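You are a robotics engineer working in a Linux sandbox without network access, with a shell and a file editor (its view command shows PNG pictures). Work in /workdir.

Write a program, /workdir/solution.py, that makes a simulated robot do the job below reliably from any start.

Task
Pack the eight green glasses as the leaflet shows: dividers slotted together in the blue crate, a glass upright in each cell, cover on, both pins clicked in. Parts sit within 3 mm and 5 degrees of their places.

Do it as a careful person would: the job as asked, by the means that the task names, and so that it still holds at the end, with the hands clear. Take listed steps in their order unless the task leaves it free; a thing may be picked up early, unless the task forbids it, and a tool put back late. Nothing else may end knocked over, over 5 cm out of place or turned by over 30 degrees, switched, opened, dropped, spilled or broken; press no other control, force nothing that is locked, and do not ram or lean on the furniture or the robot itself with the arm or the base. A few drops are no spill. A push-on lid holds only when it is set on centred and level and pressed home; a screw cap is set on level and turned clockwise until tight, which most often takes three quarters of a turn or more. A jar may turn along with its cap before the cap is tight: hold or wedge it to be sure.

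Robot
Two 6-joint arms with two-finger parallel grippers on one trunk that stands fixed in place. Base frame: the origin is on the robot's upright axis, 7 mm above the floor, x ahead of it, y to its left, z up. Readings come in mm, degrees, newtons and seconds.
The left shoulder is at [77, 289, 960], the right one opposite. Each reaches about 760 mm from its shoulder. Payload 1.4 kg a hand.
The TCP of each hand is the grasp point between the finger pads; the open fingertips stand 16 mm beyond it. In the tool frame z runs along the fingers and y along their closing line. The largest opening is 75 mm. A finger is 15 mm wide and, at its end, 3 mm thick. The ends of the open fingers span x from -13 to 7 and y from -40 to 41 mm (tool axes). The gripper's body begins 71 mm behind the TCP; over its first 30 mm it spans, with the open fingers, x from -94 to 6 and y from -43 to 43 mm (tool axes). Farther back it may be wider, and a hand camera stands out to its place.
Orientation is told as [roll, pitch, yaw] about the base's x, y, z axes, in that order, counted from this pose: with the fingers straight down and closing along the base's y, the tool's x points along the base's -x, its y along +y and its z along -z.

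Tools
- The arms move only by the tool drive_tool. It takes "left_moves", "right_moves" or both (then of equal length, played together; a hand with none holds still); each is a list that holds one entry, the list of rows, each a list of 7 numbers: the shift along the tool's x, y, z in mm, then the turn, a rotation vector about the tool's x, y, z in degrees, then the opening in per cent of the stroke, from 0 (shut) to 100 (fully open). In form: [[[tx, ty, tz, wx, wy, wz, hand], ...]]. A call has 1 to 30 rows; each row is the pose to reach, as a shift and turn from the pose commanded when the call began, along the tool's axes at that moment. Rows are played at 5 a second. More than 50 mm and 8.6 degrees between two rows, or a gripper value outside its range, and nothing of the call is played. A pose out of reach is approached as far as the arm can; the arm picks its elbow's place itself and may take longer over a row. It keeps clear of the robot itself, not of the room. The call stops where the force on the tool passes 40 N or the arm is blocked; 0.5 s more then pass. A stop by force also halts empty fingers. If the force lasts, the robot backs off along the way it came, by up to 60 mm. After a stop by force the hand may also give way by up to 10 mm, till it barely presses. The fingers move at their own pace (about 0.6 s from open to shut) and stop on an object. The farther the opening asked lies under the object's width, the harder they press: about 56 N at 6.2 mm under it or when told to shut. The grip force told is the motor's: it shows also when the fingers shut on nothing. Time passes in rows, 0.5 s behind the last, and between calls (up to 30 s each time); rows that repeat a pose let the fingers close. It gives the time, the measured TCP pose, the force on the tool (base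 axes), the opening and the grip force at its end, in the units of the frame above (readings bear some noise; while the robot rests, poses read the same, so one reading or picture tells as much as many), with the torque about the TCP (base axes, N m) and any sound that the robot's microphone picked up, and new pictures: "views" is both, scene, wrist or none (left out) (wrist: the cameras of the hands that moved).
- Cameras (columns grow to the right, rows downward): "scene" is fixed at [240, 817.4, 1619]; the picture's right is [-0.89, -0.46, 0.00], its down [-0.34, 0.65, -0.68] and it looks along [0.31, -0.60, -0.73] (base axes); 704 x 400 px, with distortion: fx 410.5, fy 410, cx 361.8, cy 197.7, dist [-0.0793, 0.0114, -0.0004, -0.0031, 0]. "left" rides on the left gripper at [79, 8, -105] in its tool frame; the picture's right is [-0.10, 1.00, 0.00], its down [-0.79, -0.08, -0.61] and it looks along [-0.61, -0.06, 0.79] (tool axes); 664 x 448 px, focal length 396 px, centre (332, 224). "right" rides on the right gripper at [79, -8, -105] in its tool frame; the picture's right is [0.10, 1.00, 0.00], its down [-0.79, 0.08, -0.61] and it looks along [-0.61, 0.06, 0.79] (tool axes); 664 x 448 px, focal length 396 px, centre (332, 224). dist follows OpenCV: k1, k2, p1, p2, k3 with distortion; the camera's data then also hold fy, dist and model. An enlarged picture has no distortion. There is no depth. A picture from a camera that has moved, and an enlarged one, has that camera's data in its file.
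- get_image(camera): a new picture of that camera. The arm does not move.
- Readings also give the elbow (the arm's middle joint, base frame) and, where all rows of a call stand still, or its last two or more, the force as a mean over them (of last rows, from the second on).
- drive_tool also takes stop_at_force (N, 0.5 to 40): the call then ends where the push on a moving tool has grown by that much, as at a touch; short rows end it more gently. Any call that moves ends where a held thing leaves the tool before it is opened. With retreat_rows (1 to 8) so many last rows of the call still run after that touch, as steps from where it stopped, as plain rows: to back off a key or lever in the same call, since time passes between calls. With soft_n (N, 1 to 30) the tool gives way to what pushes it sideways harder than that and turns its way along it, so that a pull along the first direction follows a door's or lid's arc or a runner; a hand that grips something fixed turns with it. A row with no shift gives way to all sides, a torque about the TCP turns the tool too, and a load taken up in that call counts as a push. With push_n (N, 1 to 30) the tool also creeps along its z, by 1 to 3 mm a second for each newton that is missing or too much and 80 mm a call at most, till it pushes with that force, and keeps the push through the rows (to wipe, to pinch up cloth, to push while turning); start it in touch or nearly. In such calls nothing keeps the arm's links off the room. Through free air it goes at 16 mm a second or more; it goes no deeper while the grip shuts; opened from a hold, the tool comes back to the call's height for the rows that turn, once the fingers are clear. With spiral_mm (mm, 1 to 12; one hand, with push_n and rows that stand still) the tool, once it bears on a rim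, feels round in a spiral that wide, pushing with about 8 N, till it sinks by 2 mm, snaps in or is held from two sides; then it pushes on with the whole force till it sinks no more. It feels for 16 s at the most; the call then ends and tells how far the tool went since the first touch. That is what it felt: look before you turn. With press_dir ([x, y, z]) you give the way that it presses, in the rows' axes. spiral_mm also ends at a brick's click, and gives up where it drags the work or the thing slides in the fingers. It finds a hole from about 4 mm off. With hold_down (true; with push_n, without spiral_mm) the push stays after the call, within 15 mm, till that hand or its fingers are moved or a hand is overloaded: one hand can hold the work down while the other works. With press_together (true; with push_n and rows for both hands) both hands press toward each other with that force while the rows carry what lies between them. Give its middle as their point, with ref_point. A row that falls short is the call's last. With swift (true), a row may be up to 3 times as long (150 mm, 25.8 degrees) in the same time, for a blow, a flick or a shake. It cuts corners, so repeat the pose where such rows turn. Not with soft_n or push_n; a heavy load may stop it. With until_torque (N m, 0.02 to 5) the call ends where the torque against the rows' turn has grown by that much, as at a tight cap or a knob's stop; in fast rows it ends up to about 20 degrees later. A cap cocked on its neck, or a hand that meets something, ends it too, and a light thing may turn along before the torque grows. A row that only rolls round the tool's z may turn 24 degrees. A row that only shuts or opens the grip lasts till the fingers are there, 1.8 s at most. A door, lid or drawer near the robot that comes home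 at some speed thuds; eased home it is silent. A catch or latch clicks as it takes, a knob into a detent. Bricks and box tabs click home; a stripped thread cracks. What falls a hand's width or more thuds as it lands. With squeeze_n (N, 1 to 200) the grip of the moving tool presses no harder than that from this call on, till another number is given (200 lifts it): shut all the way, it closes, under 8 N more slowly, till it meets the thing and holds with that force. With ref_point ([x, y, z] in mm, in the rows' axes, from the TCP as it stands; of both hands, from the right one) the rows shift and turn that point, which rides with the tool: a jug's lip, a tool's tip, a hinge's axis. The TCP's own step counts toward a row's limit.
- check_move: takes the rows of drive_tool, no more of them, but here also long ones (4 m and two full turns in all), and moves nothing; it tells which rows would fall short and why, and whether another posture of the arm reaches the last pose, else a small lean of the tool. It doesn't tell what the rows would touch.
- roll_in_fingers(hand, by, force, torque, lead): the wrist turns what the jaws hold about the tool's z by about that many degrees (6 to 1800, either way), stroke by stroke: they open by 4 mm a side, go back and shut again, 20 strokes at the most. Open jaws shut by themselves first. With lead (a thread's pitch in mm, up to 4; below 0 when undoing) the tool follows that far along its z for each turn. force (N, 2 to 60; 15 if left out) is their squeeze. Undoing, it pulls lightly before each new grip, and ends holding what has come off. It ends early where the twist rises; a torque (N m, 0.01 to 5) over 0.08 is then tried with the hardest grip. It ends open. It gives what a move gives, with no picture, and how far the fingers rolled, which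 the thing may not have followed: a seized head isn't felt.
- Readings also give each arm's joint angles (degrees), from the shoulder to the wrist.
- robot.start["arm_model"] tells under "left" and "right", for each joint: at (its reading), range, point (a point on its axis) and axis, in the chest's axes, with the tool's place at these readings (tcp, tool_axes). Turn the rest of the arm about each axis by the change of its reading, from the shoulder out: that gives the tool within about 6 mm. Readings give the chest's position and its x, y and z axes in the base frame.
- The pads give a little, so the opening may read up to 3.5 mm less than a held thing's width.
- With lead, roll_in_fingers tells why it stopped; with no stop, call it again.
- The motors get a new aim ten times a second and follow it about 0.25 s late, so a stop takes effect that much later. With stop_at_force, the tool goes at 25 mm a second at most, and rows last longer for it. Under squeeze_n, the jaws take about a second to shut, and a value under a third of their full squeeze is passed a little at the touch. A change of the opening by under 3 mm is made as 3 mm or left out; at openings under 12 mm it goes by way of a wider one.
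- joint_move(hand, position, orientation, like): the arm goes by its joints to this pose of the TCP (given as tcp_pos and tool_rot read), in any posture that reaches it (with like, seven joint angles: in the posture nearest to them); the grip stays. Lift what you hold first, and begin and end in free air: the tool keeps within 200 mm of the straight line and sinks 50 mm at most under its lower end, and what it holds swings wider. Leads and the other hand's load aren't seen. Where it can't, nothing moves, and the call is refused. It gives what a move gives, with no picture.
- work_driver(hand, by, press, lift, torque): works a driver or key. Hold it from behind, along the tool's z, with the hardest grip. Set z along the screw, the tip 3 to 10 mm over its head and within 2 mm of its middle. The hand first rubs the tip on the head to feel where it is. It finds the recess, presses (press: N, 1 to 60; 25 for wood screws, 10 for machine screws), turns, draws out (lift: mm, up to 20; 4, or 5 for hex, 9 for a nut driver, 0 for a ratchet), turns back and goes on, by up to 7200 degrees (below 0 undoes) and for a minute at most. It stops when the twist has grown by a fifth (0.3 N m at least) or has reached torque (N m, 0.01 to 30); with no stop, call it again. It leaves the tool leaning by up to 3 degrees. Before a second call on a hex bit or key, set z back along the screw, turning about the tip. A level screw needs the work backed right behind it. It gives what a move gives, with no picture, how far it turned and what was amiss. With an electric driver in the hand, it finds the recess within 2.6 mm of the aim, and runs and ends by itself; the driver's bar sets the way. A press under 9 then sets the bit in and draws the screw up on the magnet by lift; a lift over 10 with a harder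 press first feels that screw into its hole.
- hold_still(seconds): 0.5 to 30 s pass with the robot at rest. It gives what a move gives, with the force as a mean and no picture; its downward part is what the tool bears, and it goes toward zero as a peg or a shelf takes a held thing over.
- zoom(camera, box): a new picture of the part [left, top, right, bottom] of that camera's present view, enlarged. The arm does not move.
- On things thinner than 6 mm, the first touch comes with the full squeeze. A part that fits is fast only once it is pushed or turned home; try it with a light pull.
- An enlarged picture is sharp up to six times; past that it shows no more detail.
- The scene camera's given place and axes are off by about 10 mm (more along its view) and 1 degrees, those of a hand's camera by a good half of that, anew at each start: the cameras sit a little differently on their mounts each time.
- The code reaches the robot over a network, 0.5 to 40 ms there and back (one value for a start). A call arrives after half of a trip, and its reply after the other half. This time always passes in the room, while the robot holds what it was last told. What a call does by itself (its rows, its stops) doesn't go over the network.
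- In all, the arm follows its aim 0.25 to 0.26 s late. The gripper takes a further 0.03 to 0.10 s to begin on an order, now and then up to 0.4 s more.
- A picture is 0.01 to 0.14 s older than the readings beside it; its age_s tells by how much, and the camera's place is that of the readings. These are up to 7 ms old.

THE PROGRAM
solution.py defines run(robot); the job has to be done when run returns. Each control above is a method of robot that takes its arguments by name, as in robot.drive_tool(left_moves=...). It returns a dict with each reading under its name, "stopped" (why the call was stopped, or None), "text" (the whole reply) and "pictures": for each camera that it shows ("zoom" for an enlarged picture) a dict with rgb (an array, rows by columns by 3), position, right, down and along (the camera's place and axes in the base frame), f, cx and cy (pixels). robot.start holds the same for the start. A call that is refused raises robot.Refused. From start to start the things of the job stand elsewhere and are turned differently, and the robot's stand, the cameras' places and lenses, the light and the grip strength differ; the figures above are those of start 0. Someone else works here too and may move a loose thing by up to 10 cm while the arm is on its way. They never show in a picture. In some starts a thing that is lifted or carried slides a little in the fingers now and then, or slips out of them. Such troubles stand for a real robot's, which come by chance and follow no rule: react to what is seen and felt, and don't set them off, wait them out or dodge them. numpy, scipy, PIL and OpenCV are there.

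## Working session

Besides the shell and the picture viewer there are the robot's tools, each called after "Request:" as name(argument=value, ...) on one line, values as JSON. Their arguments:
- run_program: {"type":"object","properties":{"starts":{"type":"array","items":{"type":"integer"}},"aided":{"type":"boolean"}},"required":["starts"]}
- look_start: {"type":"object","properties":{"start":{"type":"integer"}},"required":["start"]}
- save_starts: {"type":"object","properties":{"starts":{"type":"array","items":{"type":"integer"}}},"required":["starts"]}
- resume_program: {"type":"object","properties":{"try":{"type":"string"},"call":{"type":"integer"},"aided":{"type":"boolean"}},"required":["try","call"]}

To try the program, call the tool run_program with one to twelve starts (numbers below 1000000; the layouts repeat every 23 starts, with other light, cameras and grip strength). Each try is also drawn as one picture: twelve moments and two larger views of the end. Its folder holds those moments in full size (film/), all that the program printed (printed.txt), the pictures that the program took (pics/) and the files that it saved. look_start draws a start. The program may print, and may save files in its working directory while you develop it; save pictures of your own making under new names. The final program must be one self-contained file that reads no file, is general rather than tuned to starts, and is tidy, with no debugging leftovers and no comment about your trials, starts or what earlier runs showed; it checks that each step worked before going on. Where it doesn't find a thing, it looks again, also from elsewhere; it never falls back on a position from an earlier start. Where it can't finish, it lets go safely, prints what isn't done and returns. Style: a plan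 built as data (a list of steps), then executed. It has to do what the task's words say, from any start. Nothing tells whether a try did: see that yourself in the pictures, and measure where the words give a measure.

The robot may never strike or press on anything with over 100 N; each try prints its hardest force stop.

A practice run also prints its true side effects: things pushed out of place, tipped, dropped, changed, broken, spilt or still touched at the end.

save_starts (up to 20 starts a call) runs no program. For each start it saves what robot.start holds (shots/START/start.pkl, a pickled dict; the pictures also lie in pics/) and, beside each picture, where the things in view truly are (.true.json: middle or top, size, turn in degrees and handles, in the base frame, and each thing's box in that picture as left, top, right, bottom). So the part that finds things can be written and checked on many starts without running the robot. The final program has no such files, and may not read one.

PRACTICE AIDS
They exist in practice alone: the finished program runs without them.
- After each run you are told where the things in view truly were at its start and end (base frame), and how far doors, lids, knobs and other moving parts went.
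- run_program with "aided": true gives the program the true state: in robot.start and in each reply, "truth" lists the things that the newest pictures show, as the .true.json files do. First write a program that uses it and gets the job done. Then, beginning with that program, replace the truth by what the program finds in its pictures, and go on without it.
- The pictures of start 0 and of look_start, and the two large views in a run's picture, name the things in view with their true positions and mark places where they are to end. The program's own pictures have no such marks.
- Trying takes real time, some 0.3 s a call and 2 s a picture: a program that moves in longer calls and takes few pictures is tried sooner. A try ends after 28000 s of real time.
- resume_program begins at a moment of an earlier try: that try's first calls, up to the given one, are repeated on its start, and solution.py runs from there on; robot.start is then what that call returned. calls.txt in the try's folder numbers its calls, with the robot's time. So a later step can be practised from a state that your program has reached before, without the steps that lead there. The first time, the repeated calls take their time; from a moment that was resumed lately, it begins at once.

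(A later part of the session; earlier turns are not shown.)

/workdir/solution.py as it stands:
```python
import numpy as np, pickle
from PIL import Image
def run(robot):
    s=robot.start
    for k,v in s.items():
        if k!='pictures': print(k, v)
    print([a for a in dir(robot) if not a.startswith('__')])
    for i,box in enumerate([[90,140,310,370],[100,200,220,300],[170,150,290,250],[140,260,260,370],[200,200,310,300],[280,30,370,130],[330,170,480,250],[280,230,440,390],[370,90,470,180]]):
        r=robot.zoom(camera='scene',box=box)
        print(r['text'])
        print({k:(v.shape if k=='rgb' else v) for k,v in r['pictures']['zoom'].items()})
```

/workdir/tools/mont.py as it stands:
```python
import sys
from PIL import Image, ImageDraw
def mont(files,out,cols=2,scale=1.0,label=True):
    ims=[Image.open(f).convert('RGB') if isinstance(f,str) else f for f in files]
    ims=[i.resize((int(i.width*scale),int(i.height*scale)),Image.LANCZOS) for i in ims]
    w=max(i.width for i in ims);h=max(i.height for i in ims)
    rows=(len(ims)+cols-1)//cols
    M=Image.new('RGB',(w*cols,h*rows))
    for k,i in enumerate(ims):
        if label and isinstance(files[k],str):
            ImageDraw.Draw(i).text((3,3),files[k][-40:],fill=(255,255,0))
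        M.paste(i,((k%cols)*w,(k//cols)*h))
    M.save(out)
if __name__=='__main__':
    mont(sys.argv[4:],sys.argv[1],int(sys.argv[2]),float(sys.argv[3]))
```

View /workdir/view/a.png

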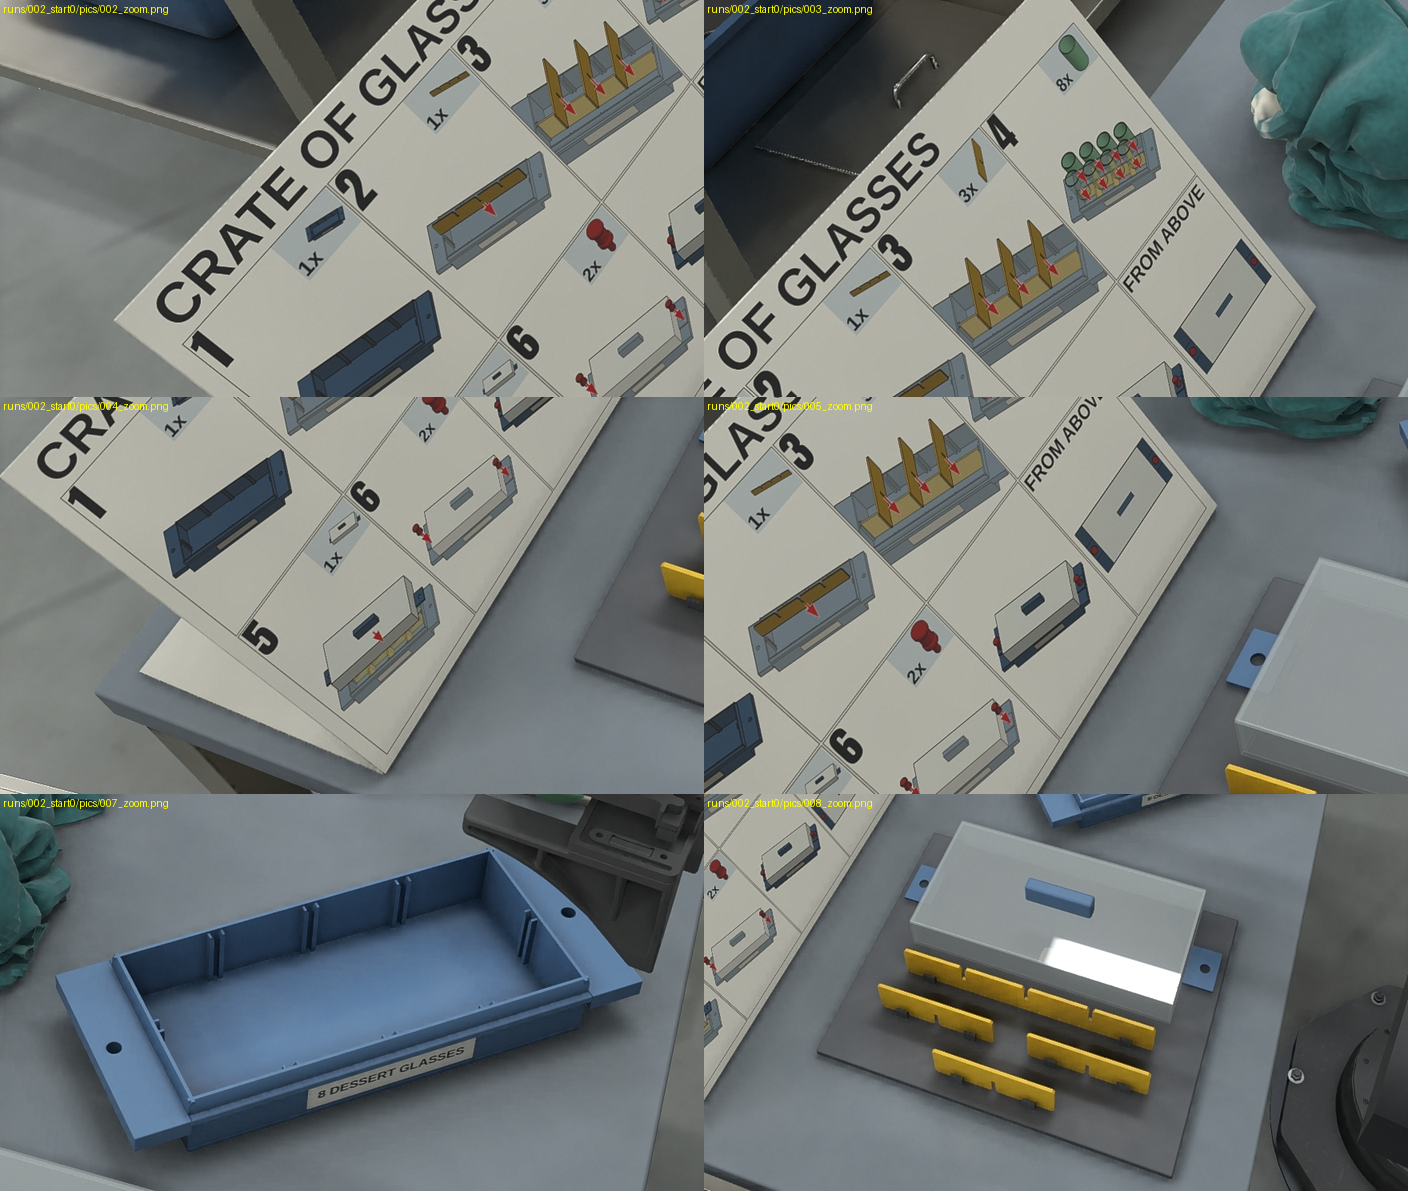

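```bash
cd /workdir; python3 - <<'E'
import json,glob,pickle,sys
sys.path.insert(0,'tools')
from mont import mont
from PIL import Image, ImageDraw
ims=[]
for s in range(20):
    L=json.load(open(f'shots/{s}/pics/000_scene.true.json'))['things']
    st=pickle.load(open(f'shots/{s}/start.pkl','rb'))
    p=st['pictures']['scene']
    im=Image.fromarray(p['rgb']); ImageDraw.Draw(im).text((3,3),str(s),fill=(255,255,0)); ims.append(im)
    if s>6:
      print(s, 'cam',p['position'],p['f'],p['rgb'].shape,len(L))
      print('   ',[(t['name'].split()[-1][:5],*[int(x) for x in t['centre']],int(t['yaw']),t['tilt']) for t in L if 'dessert' not in t['name']])
      print('    glasses',[(*[int(x) for x in t['centre']],t['tilt']) for t in L if 'dessert' in t['name']])
mont(ims[:6],'view/a.png',2);mont(ims[6:12],'view/b.png',2);mont(ims[12:20],'view/c.png',2)
E
```

```text
7 cam [ 160.4 -496.6 1740.2] 424.0 (400, 704, 3) 16
    [('crate', 469, 109, 754, 6, 0), ('divid', 420, 432, 759, 5, 0), ('divid', 491, 481, 759, 5, 0), ('divid', 342, 467, 759, 5, 0), ('divid', 413, 516, 759, 5, 0), ('cover', 429, 336, 772, 5, 0), ('pin', 363, -235, 749, 115, 87), ('pin', 444, -325, 749, 17, 87)]
    glasses [(569, -84, 764, 0), (595, -243, 772, 0), (650, -317, 772, 0), (451, -81, 764, 0), (524, -229, 772, 0), (508, -336, 772, 0), (422, -197, 772, 0), (439, -276, 772, 0)]
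8 cam [-612.1  801.  1695.2] 505.3 (400, 704, 3) 16
    [('crate', 398, 163, 763, 7, 0), ('divid', 318, 538, 768, 11, 0), ('divid', 383, 594, 768, 11, 0), ('divid', 236, 565, 768, 11, 0), ('divid', 302, 621, 768, 11, 0), ('cover', 337, 444, 781, 11, 0), ('pin', 496, -237, 758, -58, 87), ('pin', 323, -80, 756, -140, 111)]
    glasses [(554, -34, 782, 0), (574, -111, 782, 0), (563, -222, 782, 0), (476, -54, 782, 0), (497, -131, 782, 0), (427, -146, 782, 0), (399, -74, 782, 0), (333, -150, 779, 20)]
9 cam [ 301.3  609.1 1613.6] 402.1 (400, 704, 3) 16
    [('crate', 417, -93, 770, -143, 0), ('divid', 504, 255, 775, -14, 0), ('divid', 587, 278, 775, -14, 0), ('divid', 441, 314, 775, -14, 0), ('divid', 524, 337, 775, -14, 0), ('cover', 481, 162, 787, -14, 0), ('pin', 155, -497, 757, -154, 87), ('pin', 285, -320, 765, 0, 87)]
    glasses [(480, -365, 788, 0), (458, -442, 788, 0), (436, -519, 788, 0), (352, -334, 788, 0), (381, -420, 788, 0), (376, -490, 788, 0), (234, -397, 788, 0), (298, -444, 788, 0)]
10 cam [ 139.7  702.2 1672.3] 414.8 (400, 704, 3) 16
    [('crate', 426, 0, 760, 93, 0), ('divid', 392, 373, 765, 5, 0), ('divid', 463, 422, 765, 5, 0), ('divid', 313, 408, 765, 5, 0), ('divid', 384, 457, 765, 5, 0), ('cover', 401, 277, 778, 5, 0), ('pin', 456, -397, 767, -82, 0), ('pin', 432, -344, 755, -63, 87)]
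    glasses [(598, -220, 778, 0), (584, -299, 778, 0), (603, -384, 778, 0), (494, -230, 778, 0), (504, -309, 778, 0), (527, -410, 778, 0), (425, -287, 778, 0), (341, -315, 776, 22)]
11 cam [ -242.9 -1053.7  2048.2] 505.3 (400, 704, 3) 16
    [('crate', 513, 107, 757, 171, 0), ('divid', 441, 444, 762, 16, 0), ('divid', 501, 505, 762, 16, 0), ('divid', 357, 463, 762, 16, 0), ('divid', 418, 524, 762, 16, 0), ('cover', 468, 352, 775, 16, 0), ('pin', 514, -143, 752, -23, 87), ('pin', 469, -363, 744, -146, 87)]
    glasses [(597, -62, 767, 0), (683, -255, 775, 0), (727, -116, 772, 16), (594, -143, 775, 0), (611, -221, 775, 0), (457, -275, 773, 24), (456, -166, 775, 0), (532, -238, 775, 0)]
12 cam [-612.6 -885.4 1981.6] 505.3 (400, 704, 3) 16
    [('crate', 491, 45, 765, -96, 0), ('divid', 516, 406, 770, -5, 0), ('divid', 595, 441, 770, -5, 0), ('divid', 445, 455, 770, -5, 0), ('divid', 524, 490, 770, -5, 0), ('cover', 507, 311, 783, -5, 0), ('pin', 352, -349, 772, -97, 0), ('pin', 264, -354, 760, -115, 87)]
    glasses [(529, -191, 783, 0), (501, -287, 783, 0), (512, -366, 783, 0), (431, -197, 783, 0), (422, -277, 783, 0), (412, -356, 783, 0), (322, -149, 783, 0), (323, -286, 783, 0)]
13 cam [ 175.  -320.1 1709. ] 383.6 (400, 704, 3) 16
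    [('crate', 484, 236, 756, 149, 0), ('divid', 420, 583, 761, 15, 0), ('divid', 336, 605, 761, 15, 0), ('divid', 398, 665, 761, 15, 0), ('cover', 444, 490, 773, 15, 0), ('pin', 395, -195, 744, 130, 94), ('pin', 431, -194, 763, -79, 0), ('board', 519, -95, 745, -79, 0)]
    glasses [(596, 2, 774, 0), (632, -68, 774, 0), (627, -155, 774, 0), (526, 10, 774, 0), (551, -87, 774, 0), (549, -171, 774, 0), (410, 1, 774, 0), (433, -93, 774, 0)]
14 cam [  37.  -770.5 1962.9] 469.3 (400, 704, 3) 16
    [('crate', 425, 174, 765, 117, 0), ('divid', 403, 535, 770, 12, 0), ('divid', 468, 592, 770, 12, 0), ('divid', 321, 561, 770, 12, 0), ('divid', 386, 617, 770, 12, 0), ('cover', 423, 441, 783, 12, 0), ('pin', 525, -246, 760, -71, 87), ('pin', 481, -140, 760, 155, 87)]
    glasses [(614, -34, 783, 0), (632, -112, 783, 0), (650, -190, 783, 0), (536, -53, 783, 0), (554, -131, 783, 0), (572, -208, 783, 0), (458, -71, 783, 0), (386, -127, 781, 20)]
15 cam [ 551.8  640.5 1537.7] 424.4 (400, 704, 3) 16
    [('crate', 538, -241, 762, 144, 0), ('divid', 614, 148, 767, -13, 0), ('divid', 696, 172, 767, -13, 0), ('divid', 550, 206, 767, -13, 0), ('divid', 633, 230, 767, -13, 0), ('cover', 592, 54, 780, -13, 0), ('pin', 560, -598, 757, -12, 87), ('pin', 310, -481, 749, 16, 87)]
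    glasses [(586, -461, 780, 0), (568, -539, 780, 0), (409, -368, 778, 21), (515, -431, 780, 0), (490, -520, 780, 0), (472, -598, 780, 0), (316, -545, 777, 19), (412, -502, 780, 0)]
16 cam [ 167.9  -40.2 1959. ] 400.8 (400, 704, 3) 16
    [('crate', 422, 201, 765, -33, 0), ('divid', 365, 566, 770, 17, 0), ('divid', 424, 629, 770, 17, 0), ('divid', 280, 584, 770, 17, 0), ('divid', 339, 647, 770, 17, 0), ('cover', 393, 475, 782, 17, 0), ('pin', 479, -193, 772, -82, 0), ('pin', 577, -182, 760, -75, 87)]
    glasses [(595, -14, 783, 0), (606, -94, 783, 0), (638, -161, 783, 0), (516, -26, 783, 0), (527, -105, 783, 0), (375, -65, 783, 0), (437, -37, 783, 0), (402, -169, 783, 0)]
17 cam [  91.3  988.  1775.5] 505.3 (400, 704, 3) 16
    [('crate', 482, -47, 757, 129, 0), ('divid', 494, 349, 762, 0, 0), ('divid', 569, 390, 762, 0, 0), ('divid', 419, 391, 762, 0, 0), ('divid', 494, 433, 762, 0, 0), ('cover', 493, 253, 774, 0, 0), ('pin', 501, -424, 752, 135, 87), ('pin', 402, -416, 752, 169, 118)]
    glasses [(620, -284, 775, 0), (626, -352, 775, 0), (652, -429, 775, 0), (537, -282, 775, 0), (546, -362, 775, 0), (556, -441, 775, 0), (419, -301, 775, 0), (467, -371, 775, 0)]
18 cam [  63.5 -658.1 2052.2] 433.9 (400, 704, 3) 16
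    [('crate', 463, 153, 766, -1, 0), ('divid', 381, 513, 771, 15, 0), ('divid', 442, 573, 771, 15, 0), ('divid', 297, 534, 771, 15, 0), ('divid', 359, 594, 771, 15, 0), ('cover', 405, 420, 784, 15, 0), ('pin', 426, -116, 761, 119, 87), ('pin', 434, -222, 761, -67, 87)]
    glasses [(624, 0, 780, 15), (631, -138, 784, 0), (705, -216, 781, 18), (524, -61, 784, 0), (560, -139, 784, 0), (593, -244, 784, 0), (390, -53, 781, 15), (475, -172, 784, 0)]
19 cam [-436.2 -711.7 1700.6] 505.3 (400, 704, 3) 16
    [('crate', 427, 33, 761, -177, 0), ('divid', 444, 381, 766, 6, 0), ('divid', 514, 431, 766, 6, 0), ('divid', 365, 415, 766, 6, 0), ('divid', 435, 465, 766, 6, 0), ('cover', 454, 286, 778, 6, 0), ('pin', 331, -258, 756, -132, 87), ('pin', 264, -402, 748, -164, 87)]
    glasses [(575, -231, 779, 0), (557, -156, 771, 0), (575, -399, 779, 0), (478, -223, 779, 0), (478, -316, 779, 0), (482, -396, 779, 0), (332, -185, 775, 14), (360, -312, 779, 0)]
```

View /workdir/view/a.png

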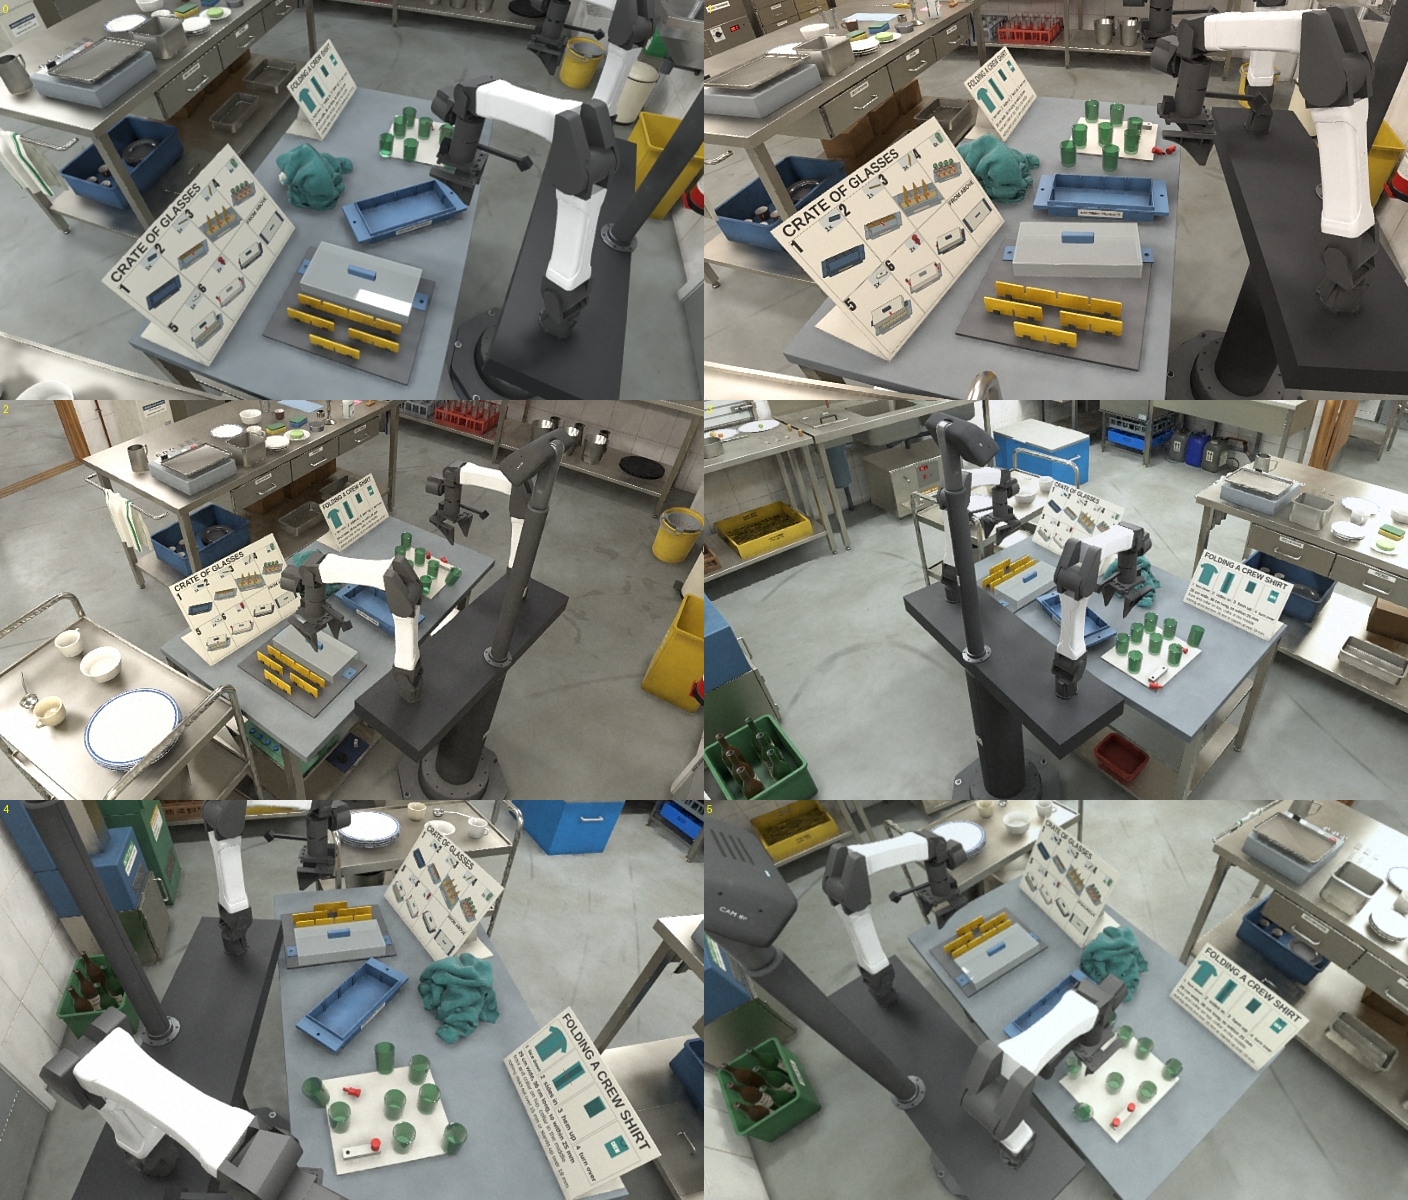

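View /workdir/view/b.png

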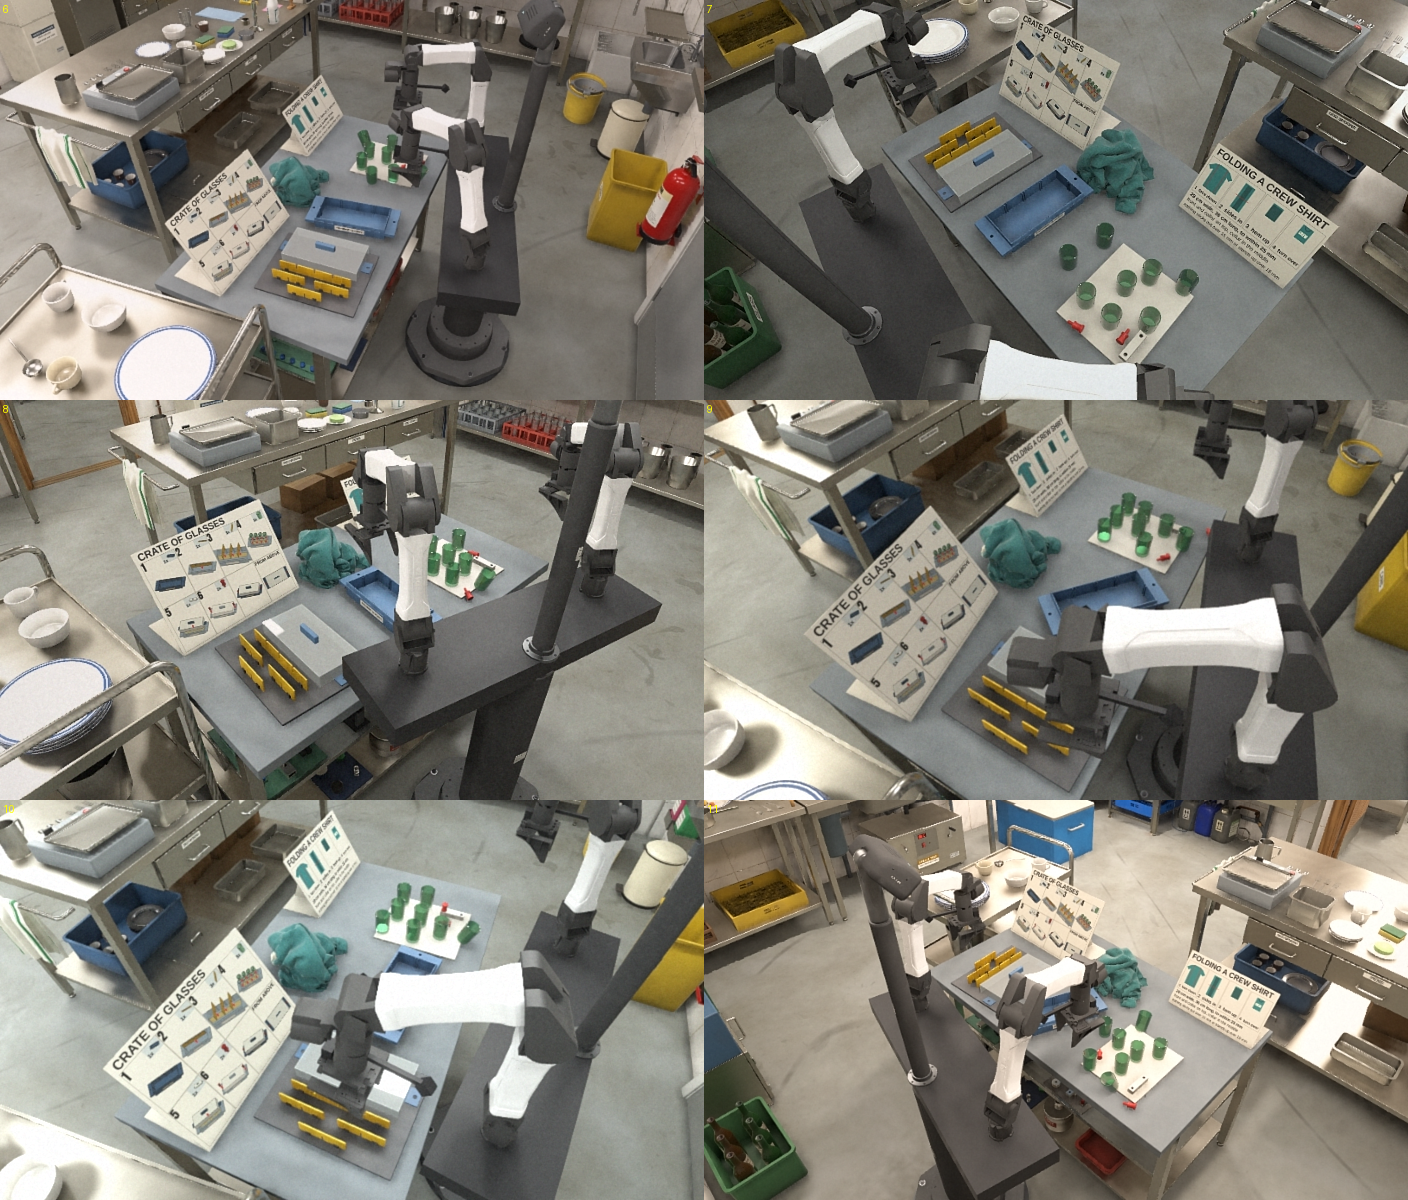

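View /workdir/view/c.png

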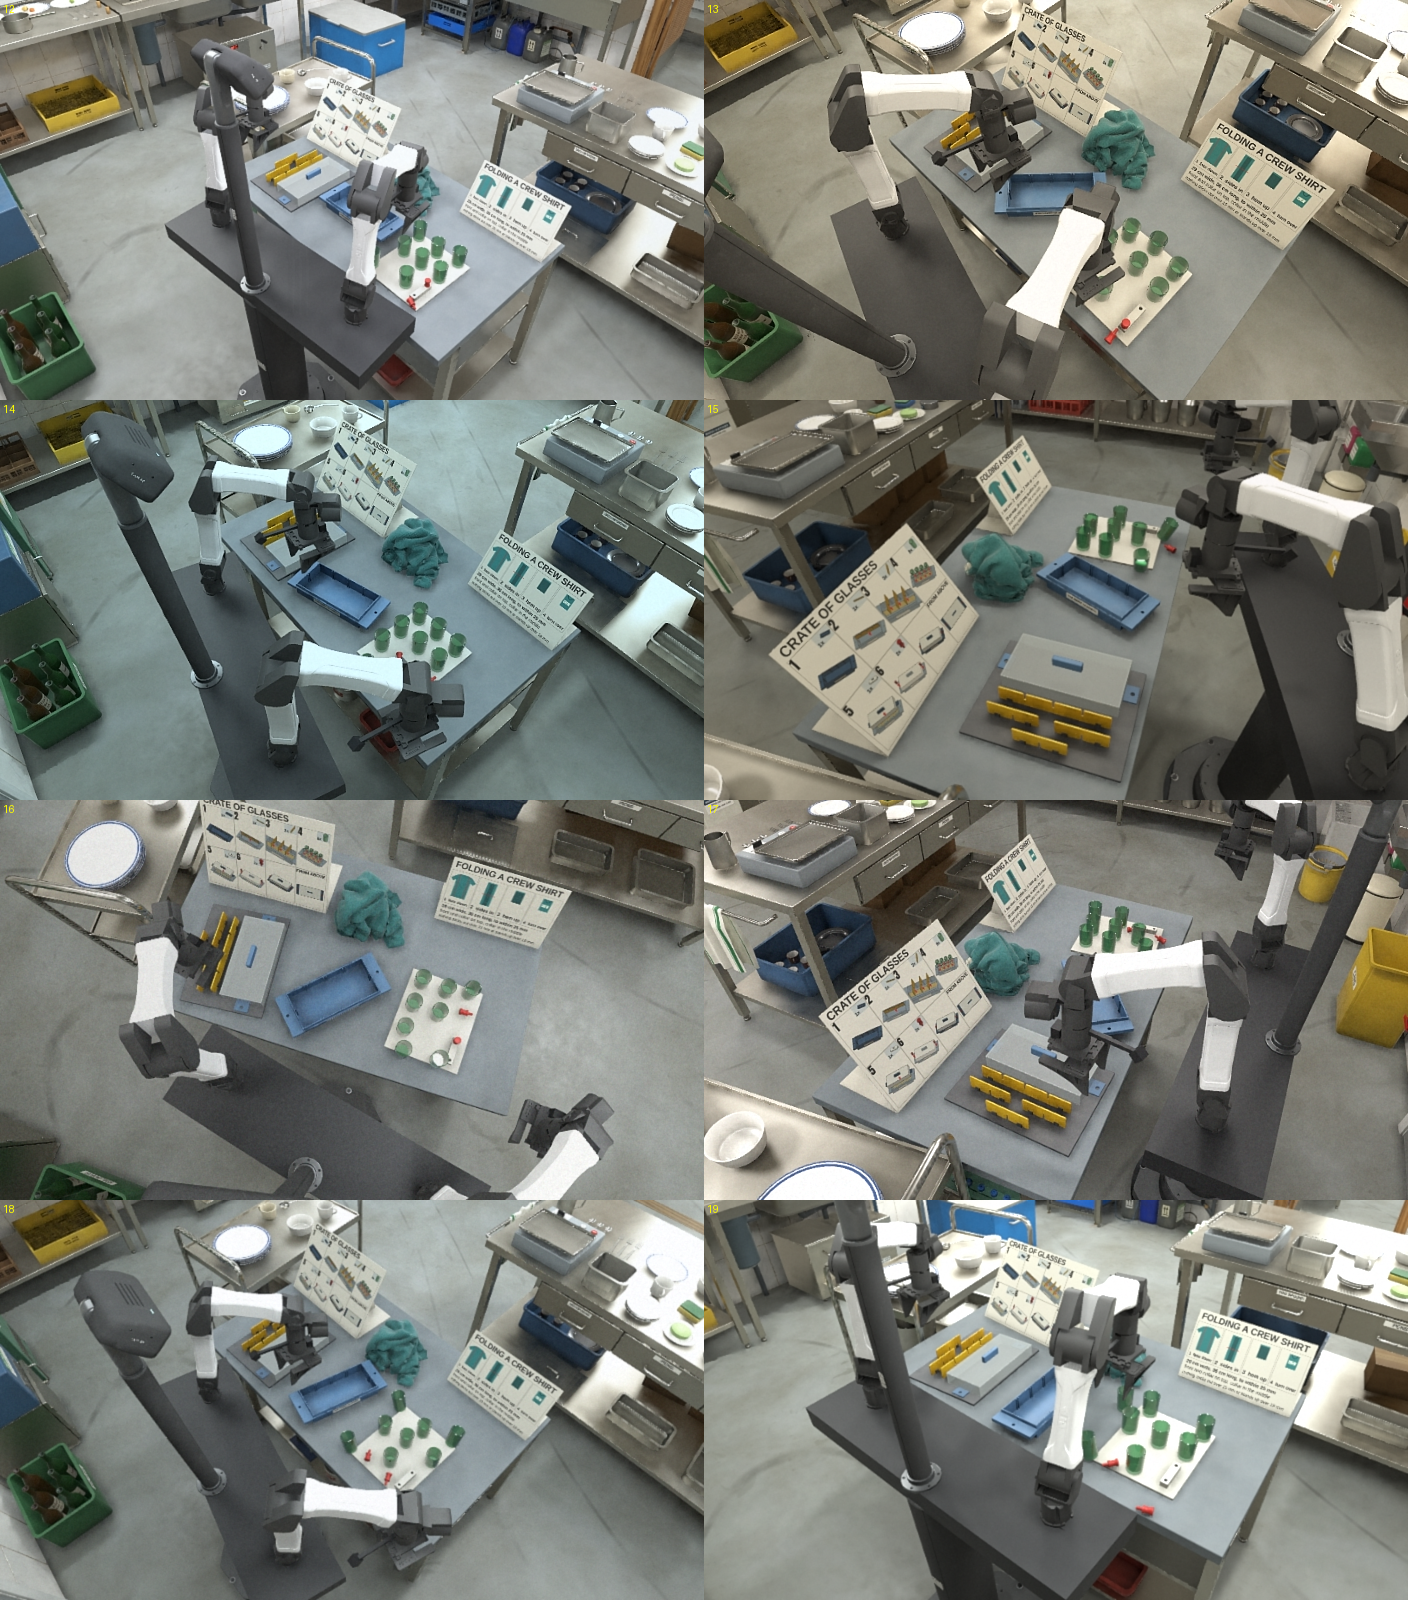

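Request:
save_starts(starts=[23,24,38,46])

```text
shots/23: start.pkl, pics/000_scene.true.json, pics/000_right.true.json, pics/000_left.true.json
shots/24: start.pkl, pics/000_scene.true.json, pics/000_right.true.json, pics/000_left.true.json
shots/38: start.pkl, pics/000_scene.true.json, pics/000_right.true.json, pics/000_left.true.json
shots/46: start.pkl, pics/000_scene.true.json, pics/000_right.true.json, pics/000_left.true.json
```

```bash
cd /workdir; python3 - <<'E'
import json,glob,pickle,sys
import numpy as np
np.set_printoptions(precision=2,suppress=True,linewidth=200)
rows=[]
for s in list(range(20))+[23,24,38,46]:
    st=pickle.load(open(f'shots/{s}/start.pkl','rb'))
    if s>20 or s in (0,1,15):
        L=json.load(open(f'shots/{s}/pics/000_scene.true.json'))['things']
        print(s,st['pictures']['scene']['position'],[(t['name'].split()[-1][:5],*[int(x) for x in t['centre']],int(t['yaw']),t['tilt']) for t in L if 'dessert' not in t['name'] and 'short' not in t['name']])
    for h in ('left','right'):
        m=st['arm_model'][h]; P=np.array(m['point']); A=np.array(m['axis']); T=np.array(m['tool_axes']); tcp=np.array(m['tcp'])
        u=np.cross(A[4],A[5]); 
        l5=abs((P[5]-P[4])@u)
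        W6=P[4]+u*((P[5]-P[4])@u)
        p=st['pictures'][h]
        C=np.array(st['chest axes']); 
        Rc=np.array([p['right'],p['down'],p['along']])
        Tb=T@C
        rows.append([*st['chest position'],*P[0]*[1,1 if h=='left' else -1,1],np.hypot(*(P[1]-P[0])[:2]),np.linalg.norm(P[3]-P[1]),np.linalg.norm(P[4]-P[3]),l5,*(T@(tcp-W6))])
        if s<4: print(h,p['f'],p['cx'],p['cy'],p['rgb'].shape,p.get('dist'),Tb@(p['position']-np.array(st[h+'_tcp_pos'])),np.round(Rc@Tb.T,4).tolist())
rows=np.array(rows);print(rows.mean(0),rows.std(0),sep='\n')
print([ (pickle.load(open(f'shots/{s}/start.pkl','rb'))['pictures']['left']['f']) for s in range(20)])
E
pip list 2>/dev/null | head -40; which gcc g++ cc
```

```text
0 [ 240.   817.4 1619. ] [('crate', 490, 68, 756, -131, 0), ('divid', 476, 429, 761, 8, 0), ('cover', 489, 334, 773, 8, 0), ('pin', 497, -341, 751, 116, 87), ('pin', 568, -346, 751, 95, 87)]
left 396.5 332.0 224.0 (448, 664, 3) None [  78.66    6.79 -104.94] [[-0.098, 0.9952, -0.0006], [-0.7866, -0.0778, -0.6126], [-0.6096, -0.0598, 0.7904]]
right 396.5 332.0 224.0 (448, 664, 3) None [  79.55   -7.37 -105.47] [[0.0967, 0.9953, -0.0003], [-0.7865, 0.0763, -0.6128], [-0.61, 0.0595, 0.7902]]
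1 [ 438.8  793.5 1426.9] [('crate', 477, -85, 755, 0, 0), ('divid', 543, 263, 760, -7, 0), ('cover', 517, 118, 773, 5, 0), ('pin', 316, -344, 744, 169, 67), ('pin', 276, -366, 742, 137, 87)]
left 396.5 332.0 224.0 (448, 664, 3) None [  79.07    6.54 -104.85] [[-0.0964, 0.9954, 0.0006], [-0.787, -0.0759, -0.6124], [-0.6094, -0.0595, 0.7906]]
right 396.5 332.0 224.0 (448, 664, 3) None [  79.64   -7.48 -105.6 ] [[0.0983, 0.9951, 0.0009], [-0.7868, 0.0783, -0.6122], [-0.6094, 0.0595, 0.7907]]
left 396.5 332.0 224.0 (448, 664, 3) None [  78.7     6.38 -104.87] [[-0.0968, 0.9953, 0.0011], [-0.7873, -0.076, -0.6119], [-0.6091, -0.0602, 0.791]]
right 396.5 332.0 224.0 (448, 664, 3) None [  79.59   -7.26 -105.53] [[0.098, 0.9952, 0.0014], [-0.7873, 0.0783, -0.6117], [-0.6088, 0.059, 0.7913]]
left 396.5 332.0 224.0 (448, 664, 3) None [  78.98    6.79 -104.77] [[-0.0963, 0.9954, -0.0002], [-0.7874, -0.0763, -0.6119], [-0.6091, -0.0587, 0.791]]
right 396.5 332.0 224.0 (448, 664, 3) None [  79.49   -7.45 -105.82] [[0.0987, 0.9951, -0.0001], [-0.7874, 0.0781, -0.6116], [-0.6085, 0.0604, 0.7912]]
15 [ 551.8  640.5 1537.7] [('crate', 538, -241, 762, 144, 0), ('divid', 614, 148, 767, -13, 0), ('cover', 592, 54, 780, -13, 0), ('pin', 560, -598, 757, -12, 87), ('pin', 310, -481, 749, 16, 87)]
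23 [ 155.1  710.  1692.2] [('crate', 490, 68, 757, -131, 0), ('divid', 476, 429, 762, 8, 0), ('cover', 489, 334, 775, 8, 0), ('pin', 497, -341, 752, 116, 87), ('pin', 568, -346, 752, 95, 87)]
24 [-544.  -889.  2122.7] [('crate', 477, -85, 758, 0, 0), ('divid', 543, 263, 763, -7, 0), ('cover', 517, 118, 775, 5, 0), ('pin', 316, -344, 746, 169, 67), ('pin', 276, -366, 745, 137, 87)]
38 [ 456.3  690.9 1461.1] [('crate', 538, -241, 760, 144, 0), ('divid', 614, 148, 765, -13, 0), ('cover', 592, 54, 778, -13, 0), ('pin', 560, -598, 755, -12, 87), ('pin', 310, -481, 747, 16, 87)]
46 [ 116.5  694.3 1663.1] [('crate', 490, 68, 758, -131, 0), ('divid', 476, 429, 763, 8, 0), ('cover', 489, 334, 775, 8, 0), ('pin', 568, -346, 753, 95, 87), ('board', 480, 399, 745, -82, 0)]
[ -0.02   0.   960.    60.   300.   -40.9   20.   264.   252.24  74.    44.     0.   166.3 ]
[0.11 0.1  0.13 0.   0.   0.   0.03 0.03 0.04 0.05 0.04 0.05 0.04]
[396.5, 396.5, 396.5, 396.5, 396.5, 396.5, 396.5, 396.5, 396.5, 396.5, 396.5, 396.5, 396.5, 396.5, 396.5, 396.5, 396.5, 396.5, 396.5, 396.5]which: no gcc in (/usr/local/sbin:/usr/local/bin:/usr/sbin:/usr/bin:/sbin:/bin)
which: no g++ in (/usr/local/sbin:/usr/local/bin:/usr/sbin:/usr/bin:/sbin:/bin)
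which: no cc in (/usr/local/sbin:/usr/local/bin:/usr/sbin:/usr/bin:/sbin:/bin)
```

```bash
cd /workdir; python3 -c "
import numpy,scipy,cv2,PIL;print(numpy.__version__,scipy.__version__,cv2.__version__,PIL.__version__)
try:
  import matplotlib;print('mpl')
except Exception as e: print(e)"
mkdir -p src exp; cat > src/a_kin.py <<'E'
import math
import numpy as np
import cv2
from scipy import ndimage
from scipy.spatial.transform import Rotation

# ---------------------------------------------------------------- geometry

UP = np.array([0.0, 0.0, 1.0])
FINGERS_DOWN = np.diag([-1.0, 1.0, -1.0])


def unit(v):
    v = np.asarray(v, float)
    return v / (np.linalg.norm(v, axis=-1, keepdims=True) + 1e-12)


def turn(vector):
    """Rotation matrix of a rotation vector in degrees."""
    return cv2.Rodrigues(np.radians(np.asarray(vector, float)))[0]


def turn_of(matrix):
    """Rotation vector in degrees of a rotation matrix."""
    return Rotation.from_matrix(matrix[:3, :3]).as_rotvec(degrees=True)


def pose(place=(0, 0, 0), axes=None):
    frame = np.eye(4)
    frame[:3, 3] = place
    if axes is not None:
        frame[:3, :3] = axes
    return frame


def shift(x=0.0, y=0.0, z=0.0):
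    return pose((x, y, z))


def spin(x=0.0, y=0.0, z=0.0):
    return pose(axes=turn((x, y, z)))


def inverse(frame):
    return pose(-frame[:3, :3].T @ frame[:3, 3], frame[:3, :3].T)


def apply(frame, points):
    return np.asarray(points, float) @ frame[:3, :3].T + frame[:3, 3]


def wrap(angle, period=360.0):
    return (angle + period / 2) % period - period / 2


def axes_of(rpy):
    return Rotation.from_euler('xyz', rpy, degrees=True).as_matrix() @ FINGERS_DOWN


def rpy_of(frame):
    return Rotation.from_matrix(frame[:3, :3] @ FINGERS_DOWN).as_euler('xyz', degrees=True)


# ---------------------------------------------------------------- kinematics
# Joints, in degrees: bearing, shoulder, elbow, wrist pitch, wrist yaw, roll.

HANDS = ('left', 'right')
ARM_FOOT = {'left': np.array([60.0, 300.0, 960.0]), 'right': np.array([60.0, -300.0, 960.0])}
SHOULDER, UPPER_ARM, FOREARM, WRIST, TOOL_SIDE, TOOL_LENGTH = 20.0, 264.0, 252.24, 74.0, 44.0, 166.3
ELBOW_BEND = 13.76
JOINT_LOW = np.array([-148.0, -88.0, 2.0, -88.0, -88.0, -118.0])
JOINT_HIGH = np.array([148.0, 118.0, 175.0, 88.0, 88.0, 118.0])


def chain(hand, q):
    """Tool pose, a point on each joint's axis and the axes themselves."""
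    a, s, e, p, w, r = np.radians(q)
    out = np.array([math.cos(a), math.sin(a), 0.0])
    side = np.array([-out[1], out[0], 0.0])

    def link(angle):
        return out * math.sin(angle) + UP * math.cos(angle)

    shoulder = ARM_FOOT[hand] + SHOULDER * out
    elbow = shoulder + UPPER_ARM * link(s)
    wrist = elbow + FOREARM * link(s + e - math.radians(ELBOW_BEND))
    along, across = link(s + e + p), link(s + e + p + math.pi / 2)
    palm = wrist + WRIST * along
    z = along * math.cos(w) - side * math.sin(w)
    y = side * math.cos(w) + along * math.sin(w)
    x, y = across * math.cos(r) + y * math.sin(r), y * math.cos(r) - across * math.sin(r)
    tool = pose(palm + TOOL_SIDE * x + TOOL_LENGTH * z, np.array([x, y, z]).T)
    return (tool, np.array([ARM_FOOT[hand], shoulder, elbow, wrist, palm, palm]),
            np.array([UP, side, side, side, across, z]))


def forward(hand, q):
    return chain(hand, q)[0]


def backward(hand, tools):
    """Joints for one or many tool poses, and the room (degrees) left to the nearest limit."""
    x, y, z, place = (tools[..., :3, k] for k in range(4))
    palm = place - TOOL_SIDE * x - TOOL_LENGTH * z - ARM_FOOT[hand]
    a = np.arctan2(palm[..., 1], palm[..., 0])
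    c, s = np.cos(a), np.sin(a)
    pitch = np.arctan2(z[..., 0] * c + z[..., 1] * s, z[..., 2]) % (2 * np.pi)
    w = np.arcsin(np.clip(z[..., 0] * s - z[..., 1] * c, -1, 1))
    r = np.arctan2(x[..., 1] * c - x[..., 0] * s, y[..., 1] * c - y[..., 0] * s)
    out = np.hypot(palm[..., 0], palm[..., 1]) - SHOULDER - WRIST * np.sin(pitch)
    high = palm[..., 2] - WRIST * np.cos(pitch)
    cosine = (out ** 2 + high ** 2 - UPPER_ARM ** 2 - FOREARM ** 2) / (2 * UPPER_ARM * FOREARM)
    bend = np.arccos(np.clip(cosine, -1, 1))
    shoulder = np.arctan2(out, high) - np.arctan2(FOREARM * np.sin(bend), UPPER_ARM + FOREARM * np.cos(bend))
    elbow = bend + math.radians(ELBOW_BEND)
    q = np.degrees(np.stack([a, shoulder, elbow, pitch - shoulder - elbow, w, r], -1))
    room = np.minimum(q - JOINT_LOW, JOINT_HIGH - q).min(-1)
    stretch = np.where(cosine < 1, np.degrees(bend), (1 - cosine) * 100) - 14.0
    return q, np.minimum(room, stretch)
E
cat > tools/t_kin.py <<'E'
import sys,pickle; sys.path.insert(0,'src')
from a_kin import *
np.set_printoptions(precision=2,suppress=True,linewidth=200)
for s in range(6):
    st=pickle.load(open(f'shots/{s}/start.pkl','rb'))
    for h in HANDS:
        m=st['arm_model'][h]
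        T=pose(np.array(m['tcp'])+[0,0,960],np.array(m['tool_axes']).T)
        q,room=backward(h,T)
        p=st['pictures'][h]
        print(h,q,m['at'],room,np.abs(forward(h,q)-T).max().round(4),np.array(st[h+'_tcp_pos'])-T[:3,3],apply(inverse(T),p['position']))
E
python3 tools/t_kin.py
```

```text
2.3.5 1.16.1 4.12.0 12.3.0
No module named 'matplotlib'
left [-32.06  17.63  87.89  74.41  -0.25 -32.04] [32.07, 17.63, 0.0, 87.9, 74.41, 90.25, 32.05] 13.588209306464492 0.0017 [ 0.  -0.4 -0.2] [  78.66    6.41 -104.74]
right [-41.34   2.92  94.08  82.74   0.69 -41.23] [-41.33, 2.92, 0.0, 94.07, 82.74, 90.69, -41.22] 5.263439195584596 0.0037 [ 0.  -0.2  0.1] [  79.55   -7.54 -105.57]
left [-48.72  26.08  76.07  77.65  -0.15 -48.52] [48.72, 26.09, 0.0, 76.04, 77.66, 90.15, 48.52] 10.350886774735969 0.0015 [ 0.2 -0.1  0. ] [  78.87    6.44 -104.85]
right [-6.77  5.45 87.7  86.8  -0.1  -7.17] [-6.77, 5.45, 0.0, 87.71, 86.79, 89.9, -7.16] 1.2022317097679576 0.0011 [ 0.1  0.  -0.1] [  79.54   -7.48 -105.5 ]
left [21.52  5.9  94.74 79.   -0.66 21.37] [-21.52, 5.91, 0.0, 94.74, 78.99, 90.66, -21.37] 9.004570854479539 0.0035 [ 0.   0.1 -0.1] [  78.7     6.48 -104.77]
right [10.23  5.87 88.86 85.07 -0.39 10.18] [10.24, 5.87, 0.0, 88.87, 85.07, 89.61, 10.19] 2.9258097011013717 0.0045 [ 0.2 -0.2 -0.1] [  79.39   -7.46 -105.43]
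left [ 19.63   5.95 100.3   73.98  -0.79  19.59] [-19.64, 5.95, 0.0, 100.31, 73.98, 90.79, -19.59] 14.02302096115703 0.0016 [ 0.1 -0.1  0. ] [  78.88    6.69 -104.77]
right [10.63  5.9  93.73 80.48 -0.27 10.63] [10.64, 5.89, 0.0, 93.74, 80.48, 89.73, 10.64] 7.519457861366192 0.0021 [ 0.   0.  -0.2] [  79.49   -7.46 -105.62]
left [ 42.58   3.88 103.31  72.69  -0.64  42.47] [-42.58, 3.88, 0.0, 103.31, 72.68, 90.64, -42.47] 15.309535446090393 0.0067 [0.  0.1 0.1] [  78.82    6.47 -104.87]
right [-23.84   5.42 101.86  72.54   0.59 -23.71] [-23.85, 5.43, 0.0, 101.85, 72.55, 90.59, -23.72] 15.460859942045275 0.008 [0.2 0.  0. ] [  79.42   -7.61 -105.52]
left [ 14.66   6.82 101.99  71.45  -0.7   14.71] [-14.66, 6.82, 0.0, 101.99, 71.45, 90.7, -14.72] 16.548899074836626 0.0021 [ 0.2 -0.2  0. ] [  78.78    6.64 -104.65]
right [  7.55   1.86 106.36  72.07  -0.26   7.55] [7.56, 1.87, 0.0, 106.36, 72.07, 89.73, 7.56] 15.925031292280252 0.004 [ 0.  -0.1 -0.1] [  79.5    -7.49 -105.58]
```

```bash
cd /workdir; cat > exp/rec.py <<'E'

import pickle, time
class Rec:
    """records calls"""
    def __init__(s,robot):
        s.r=robot; s.log=[('start',{},s.strip(robot.start))]; s.start=robot.start; s.Refused=robot.Refused; s.last=robot.start
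    def strip(s,r):
        d={k:v for k,v in r.items() if k!='pictures'}
        d['pictures']={c:{k:v for k,v in p.items() if k!='rgb'} for c,p in (r.get('pictures') or {}).items()}
        return d
    def __getattr__(s,name):
        def f(**kw):
            t=time.time()
            try: r=getattr(s.r,name)(**kw)
            except s.Refused as e:
                s.log.append((name,kw,{'refused':str(e)})); raise
            d=s.strip(r); d['wall']=time.time()-t
            s.log.append((name,kw,d))
            if 'left_tcp_pos' in r or 'right_tcp_pos' in r: s.last={**s.last,**r}
            return r
        return f
    def save(s,extra=None):
        pickle.dump(s.log,open('log.pkl','wb'))
        if extra is not None: pickle.dump(extra,open('extra.pkl','wb'))
np.set_printoptions(precision=2,suppress=True,linewidth=200)
def reading(r,h): return pose(r[h+'_tcp_pos'],axes_of(r[h+'_tool_rot']))
def jm(R,h,T):
    try:
        r=R.joint_move(hand=h,position=[float(x) for x in T[:3,3]],orientation=[float(x) for x in rpy_of(T)])
    except R.Refused as e:
        print('refused',e,backward(h,T)); return None
    M=reading(r,h); print('jm',h,'t',r['time_s'],'wall %.1f'%R.log[-1][2]['wall'],'err',M[:3,3]-T[:3,3],'dq',backward(h,M)[0]-backward(h,T)[0],r['stopped'],r[h+'_ft_force'])
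    return r
def P(x,y,z,r=0,p=0,w=0): return pose((x,y,z),axes_of((r,p,w)))
def run(robot):
    R=Rec(robot)
    try: main(R)
    finally: R.save()
E
cat > exp/e1.py <<'E'
def main(R):
    r=jm(R,'left',P(430,110,880,0,0,-30)); print(r['text'])
    r=R.get_image(camera='left'); print(r['text'],list(r.keys()),R.log[-1][2]['wall'])
    jm(R,'left',P(440,420,880,0,0,10)); R.get_image(camera='left')
    jm(R,'left',P(460,470,860,0,0,-80)); R.get_image(camera='left')
    r=R.zoom(camera='left',box=[166,50,498,274]); print(r['text'],list(r.keys()),R.log[-1][2]['wall'])
    jm(R,'right',P(500,-300,880,0,-10,0)); R.get_image(camera='right')
    R.zoom(camera='right',box=[166,50,498,274])
    # hands facing each other
    jm(R,'left',P(400,90,1000,0,-60,-60))
    jm(R,'right',P(440,-70,940,0,0,20)); R.get_image(camera='left'); R.get_image(camera='right'); R.get_image(camera='scene')
    R.zoom(camera='scene',box=[340,20,580,200])
    jm(R,'right',P(440,-70,940,0,0,100)); R.get_image(camera='left')
    R.zoom(camera='scene',box=[340,20,580,200])
    r=R.drive_tool(right_moves=[[[0,0,0,0,0,0,0]]*5],views='both'); print(r['text'],R.log[-1][2]['wall'])
    R.get_image(camera='left')
    R.zoom(camera='scene',box=[340,20,580,200])
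    jm(R,'right',P(440,-70,940,0,0,20)); R.get_image(camera='left')
    R.zoom(camera='scene',box=[340,20,580,200])
    r=R.check_move(right_moves=[[[-300,0,0,0,0,0,0]]]); print(r['text'],list(r.keys()))
    r=R.hold_still(seconds=10); print(r['text'],R.log[-1][2]['wall'])
    print([(l[0],round(l[2].get('wall',0),1)) for l in R.log])
E
cat src/a_kin.py exp/rec.py exp/e1.py > solution.py
```

```text
(no output)
```

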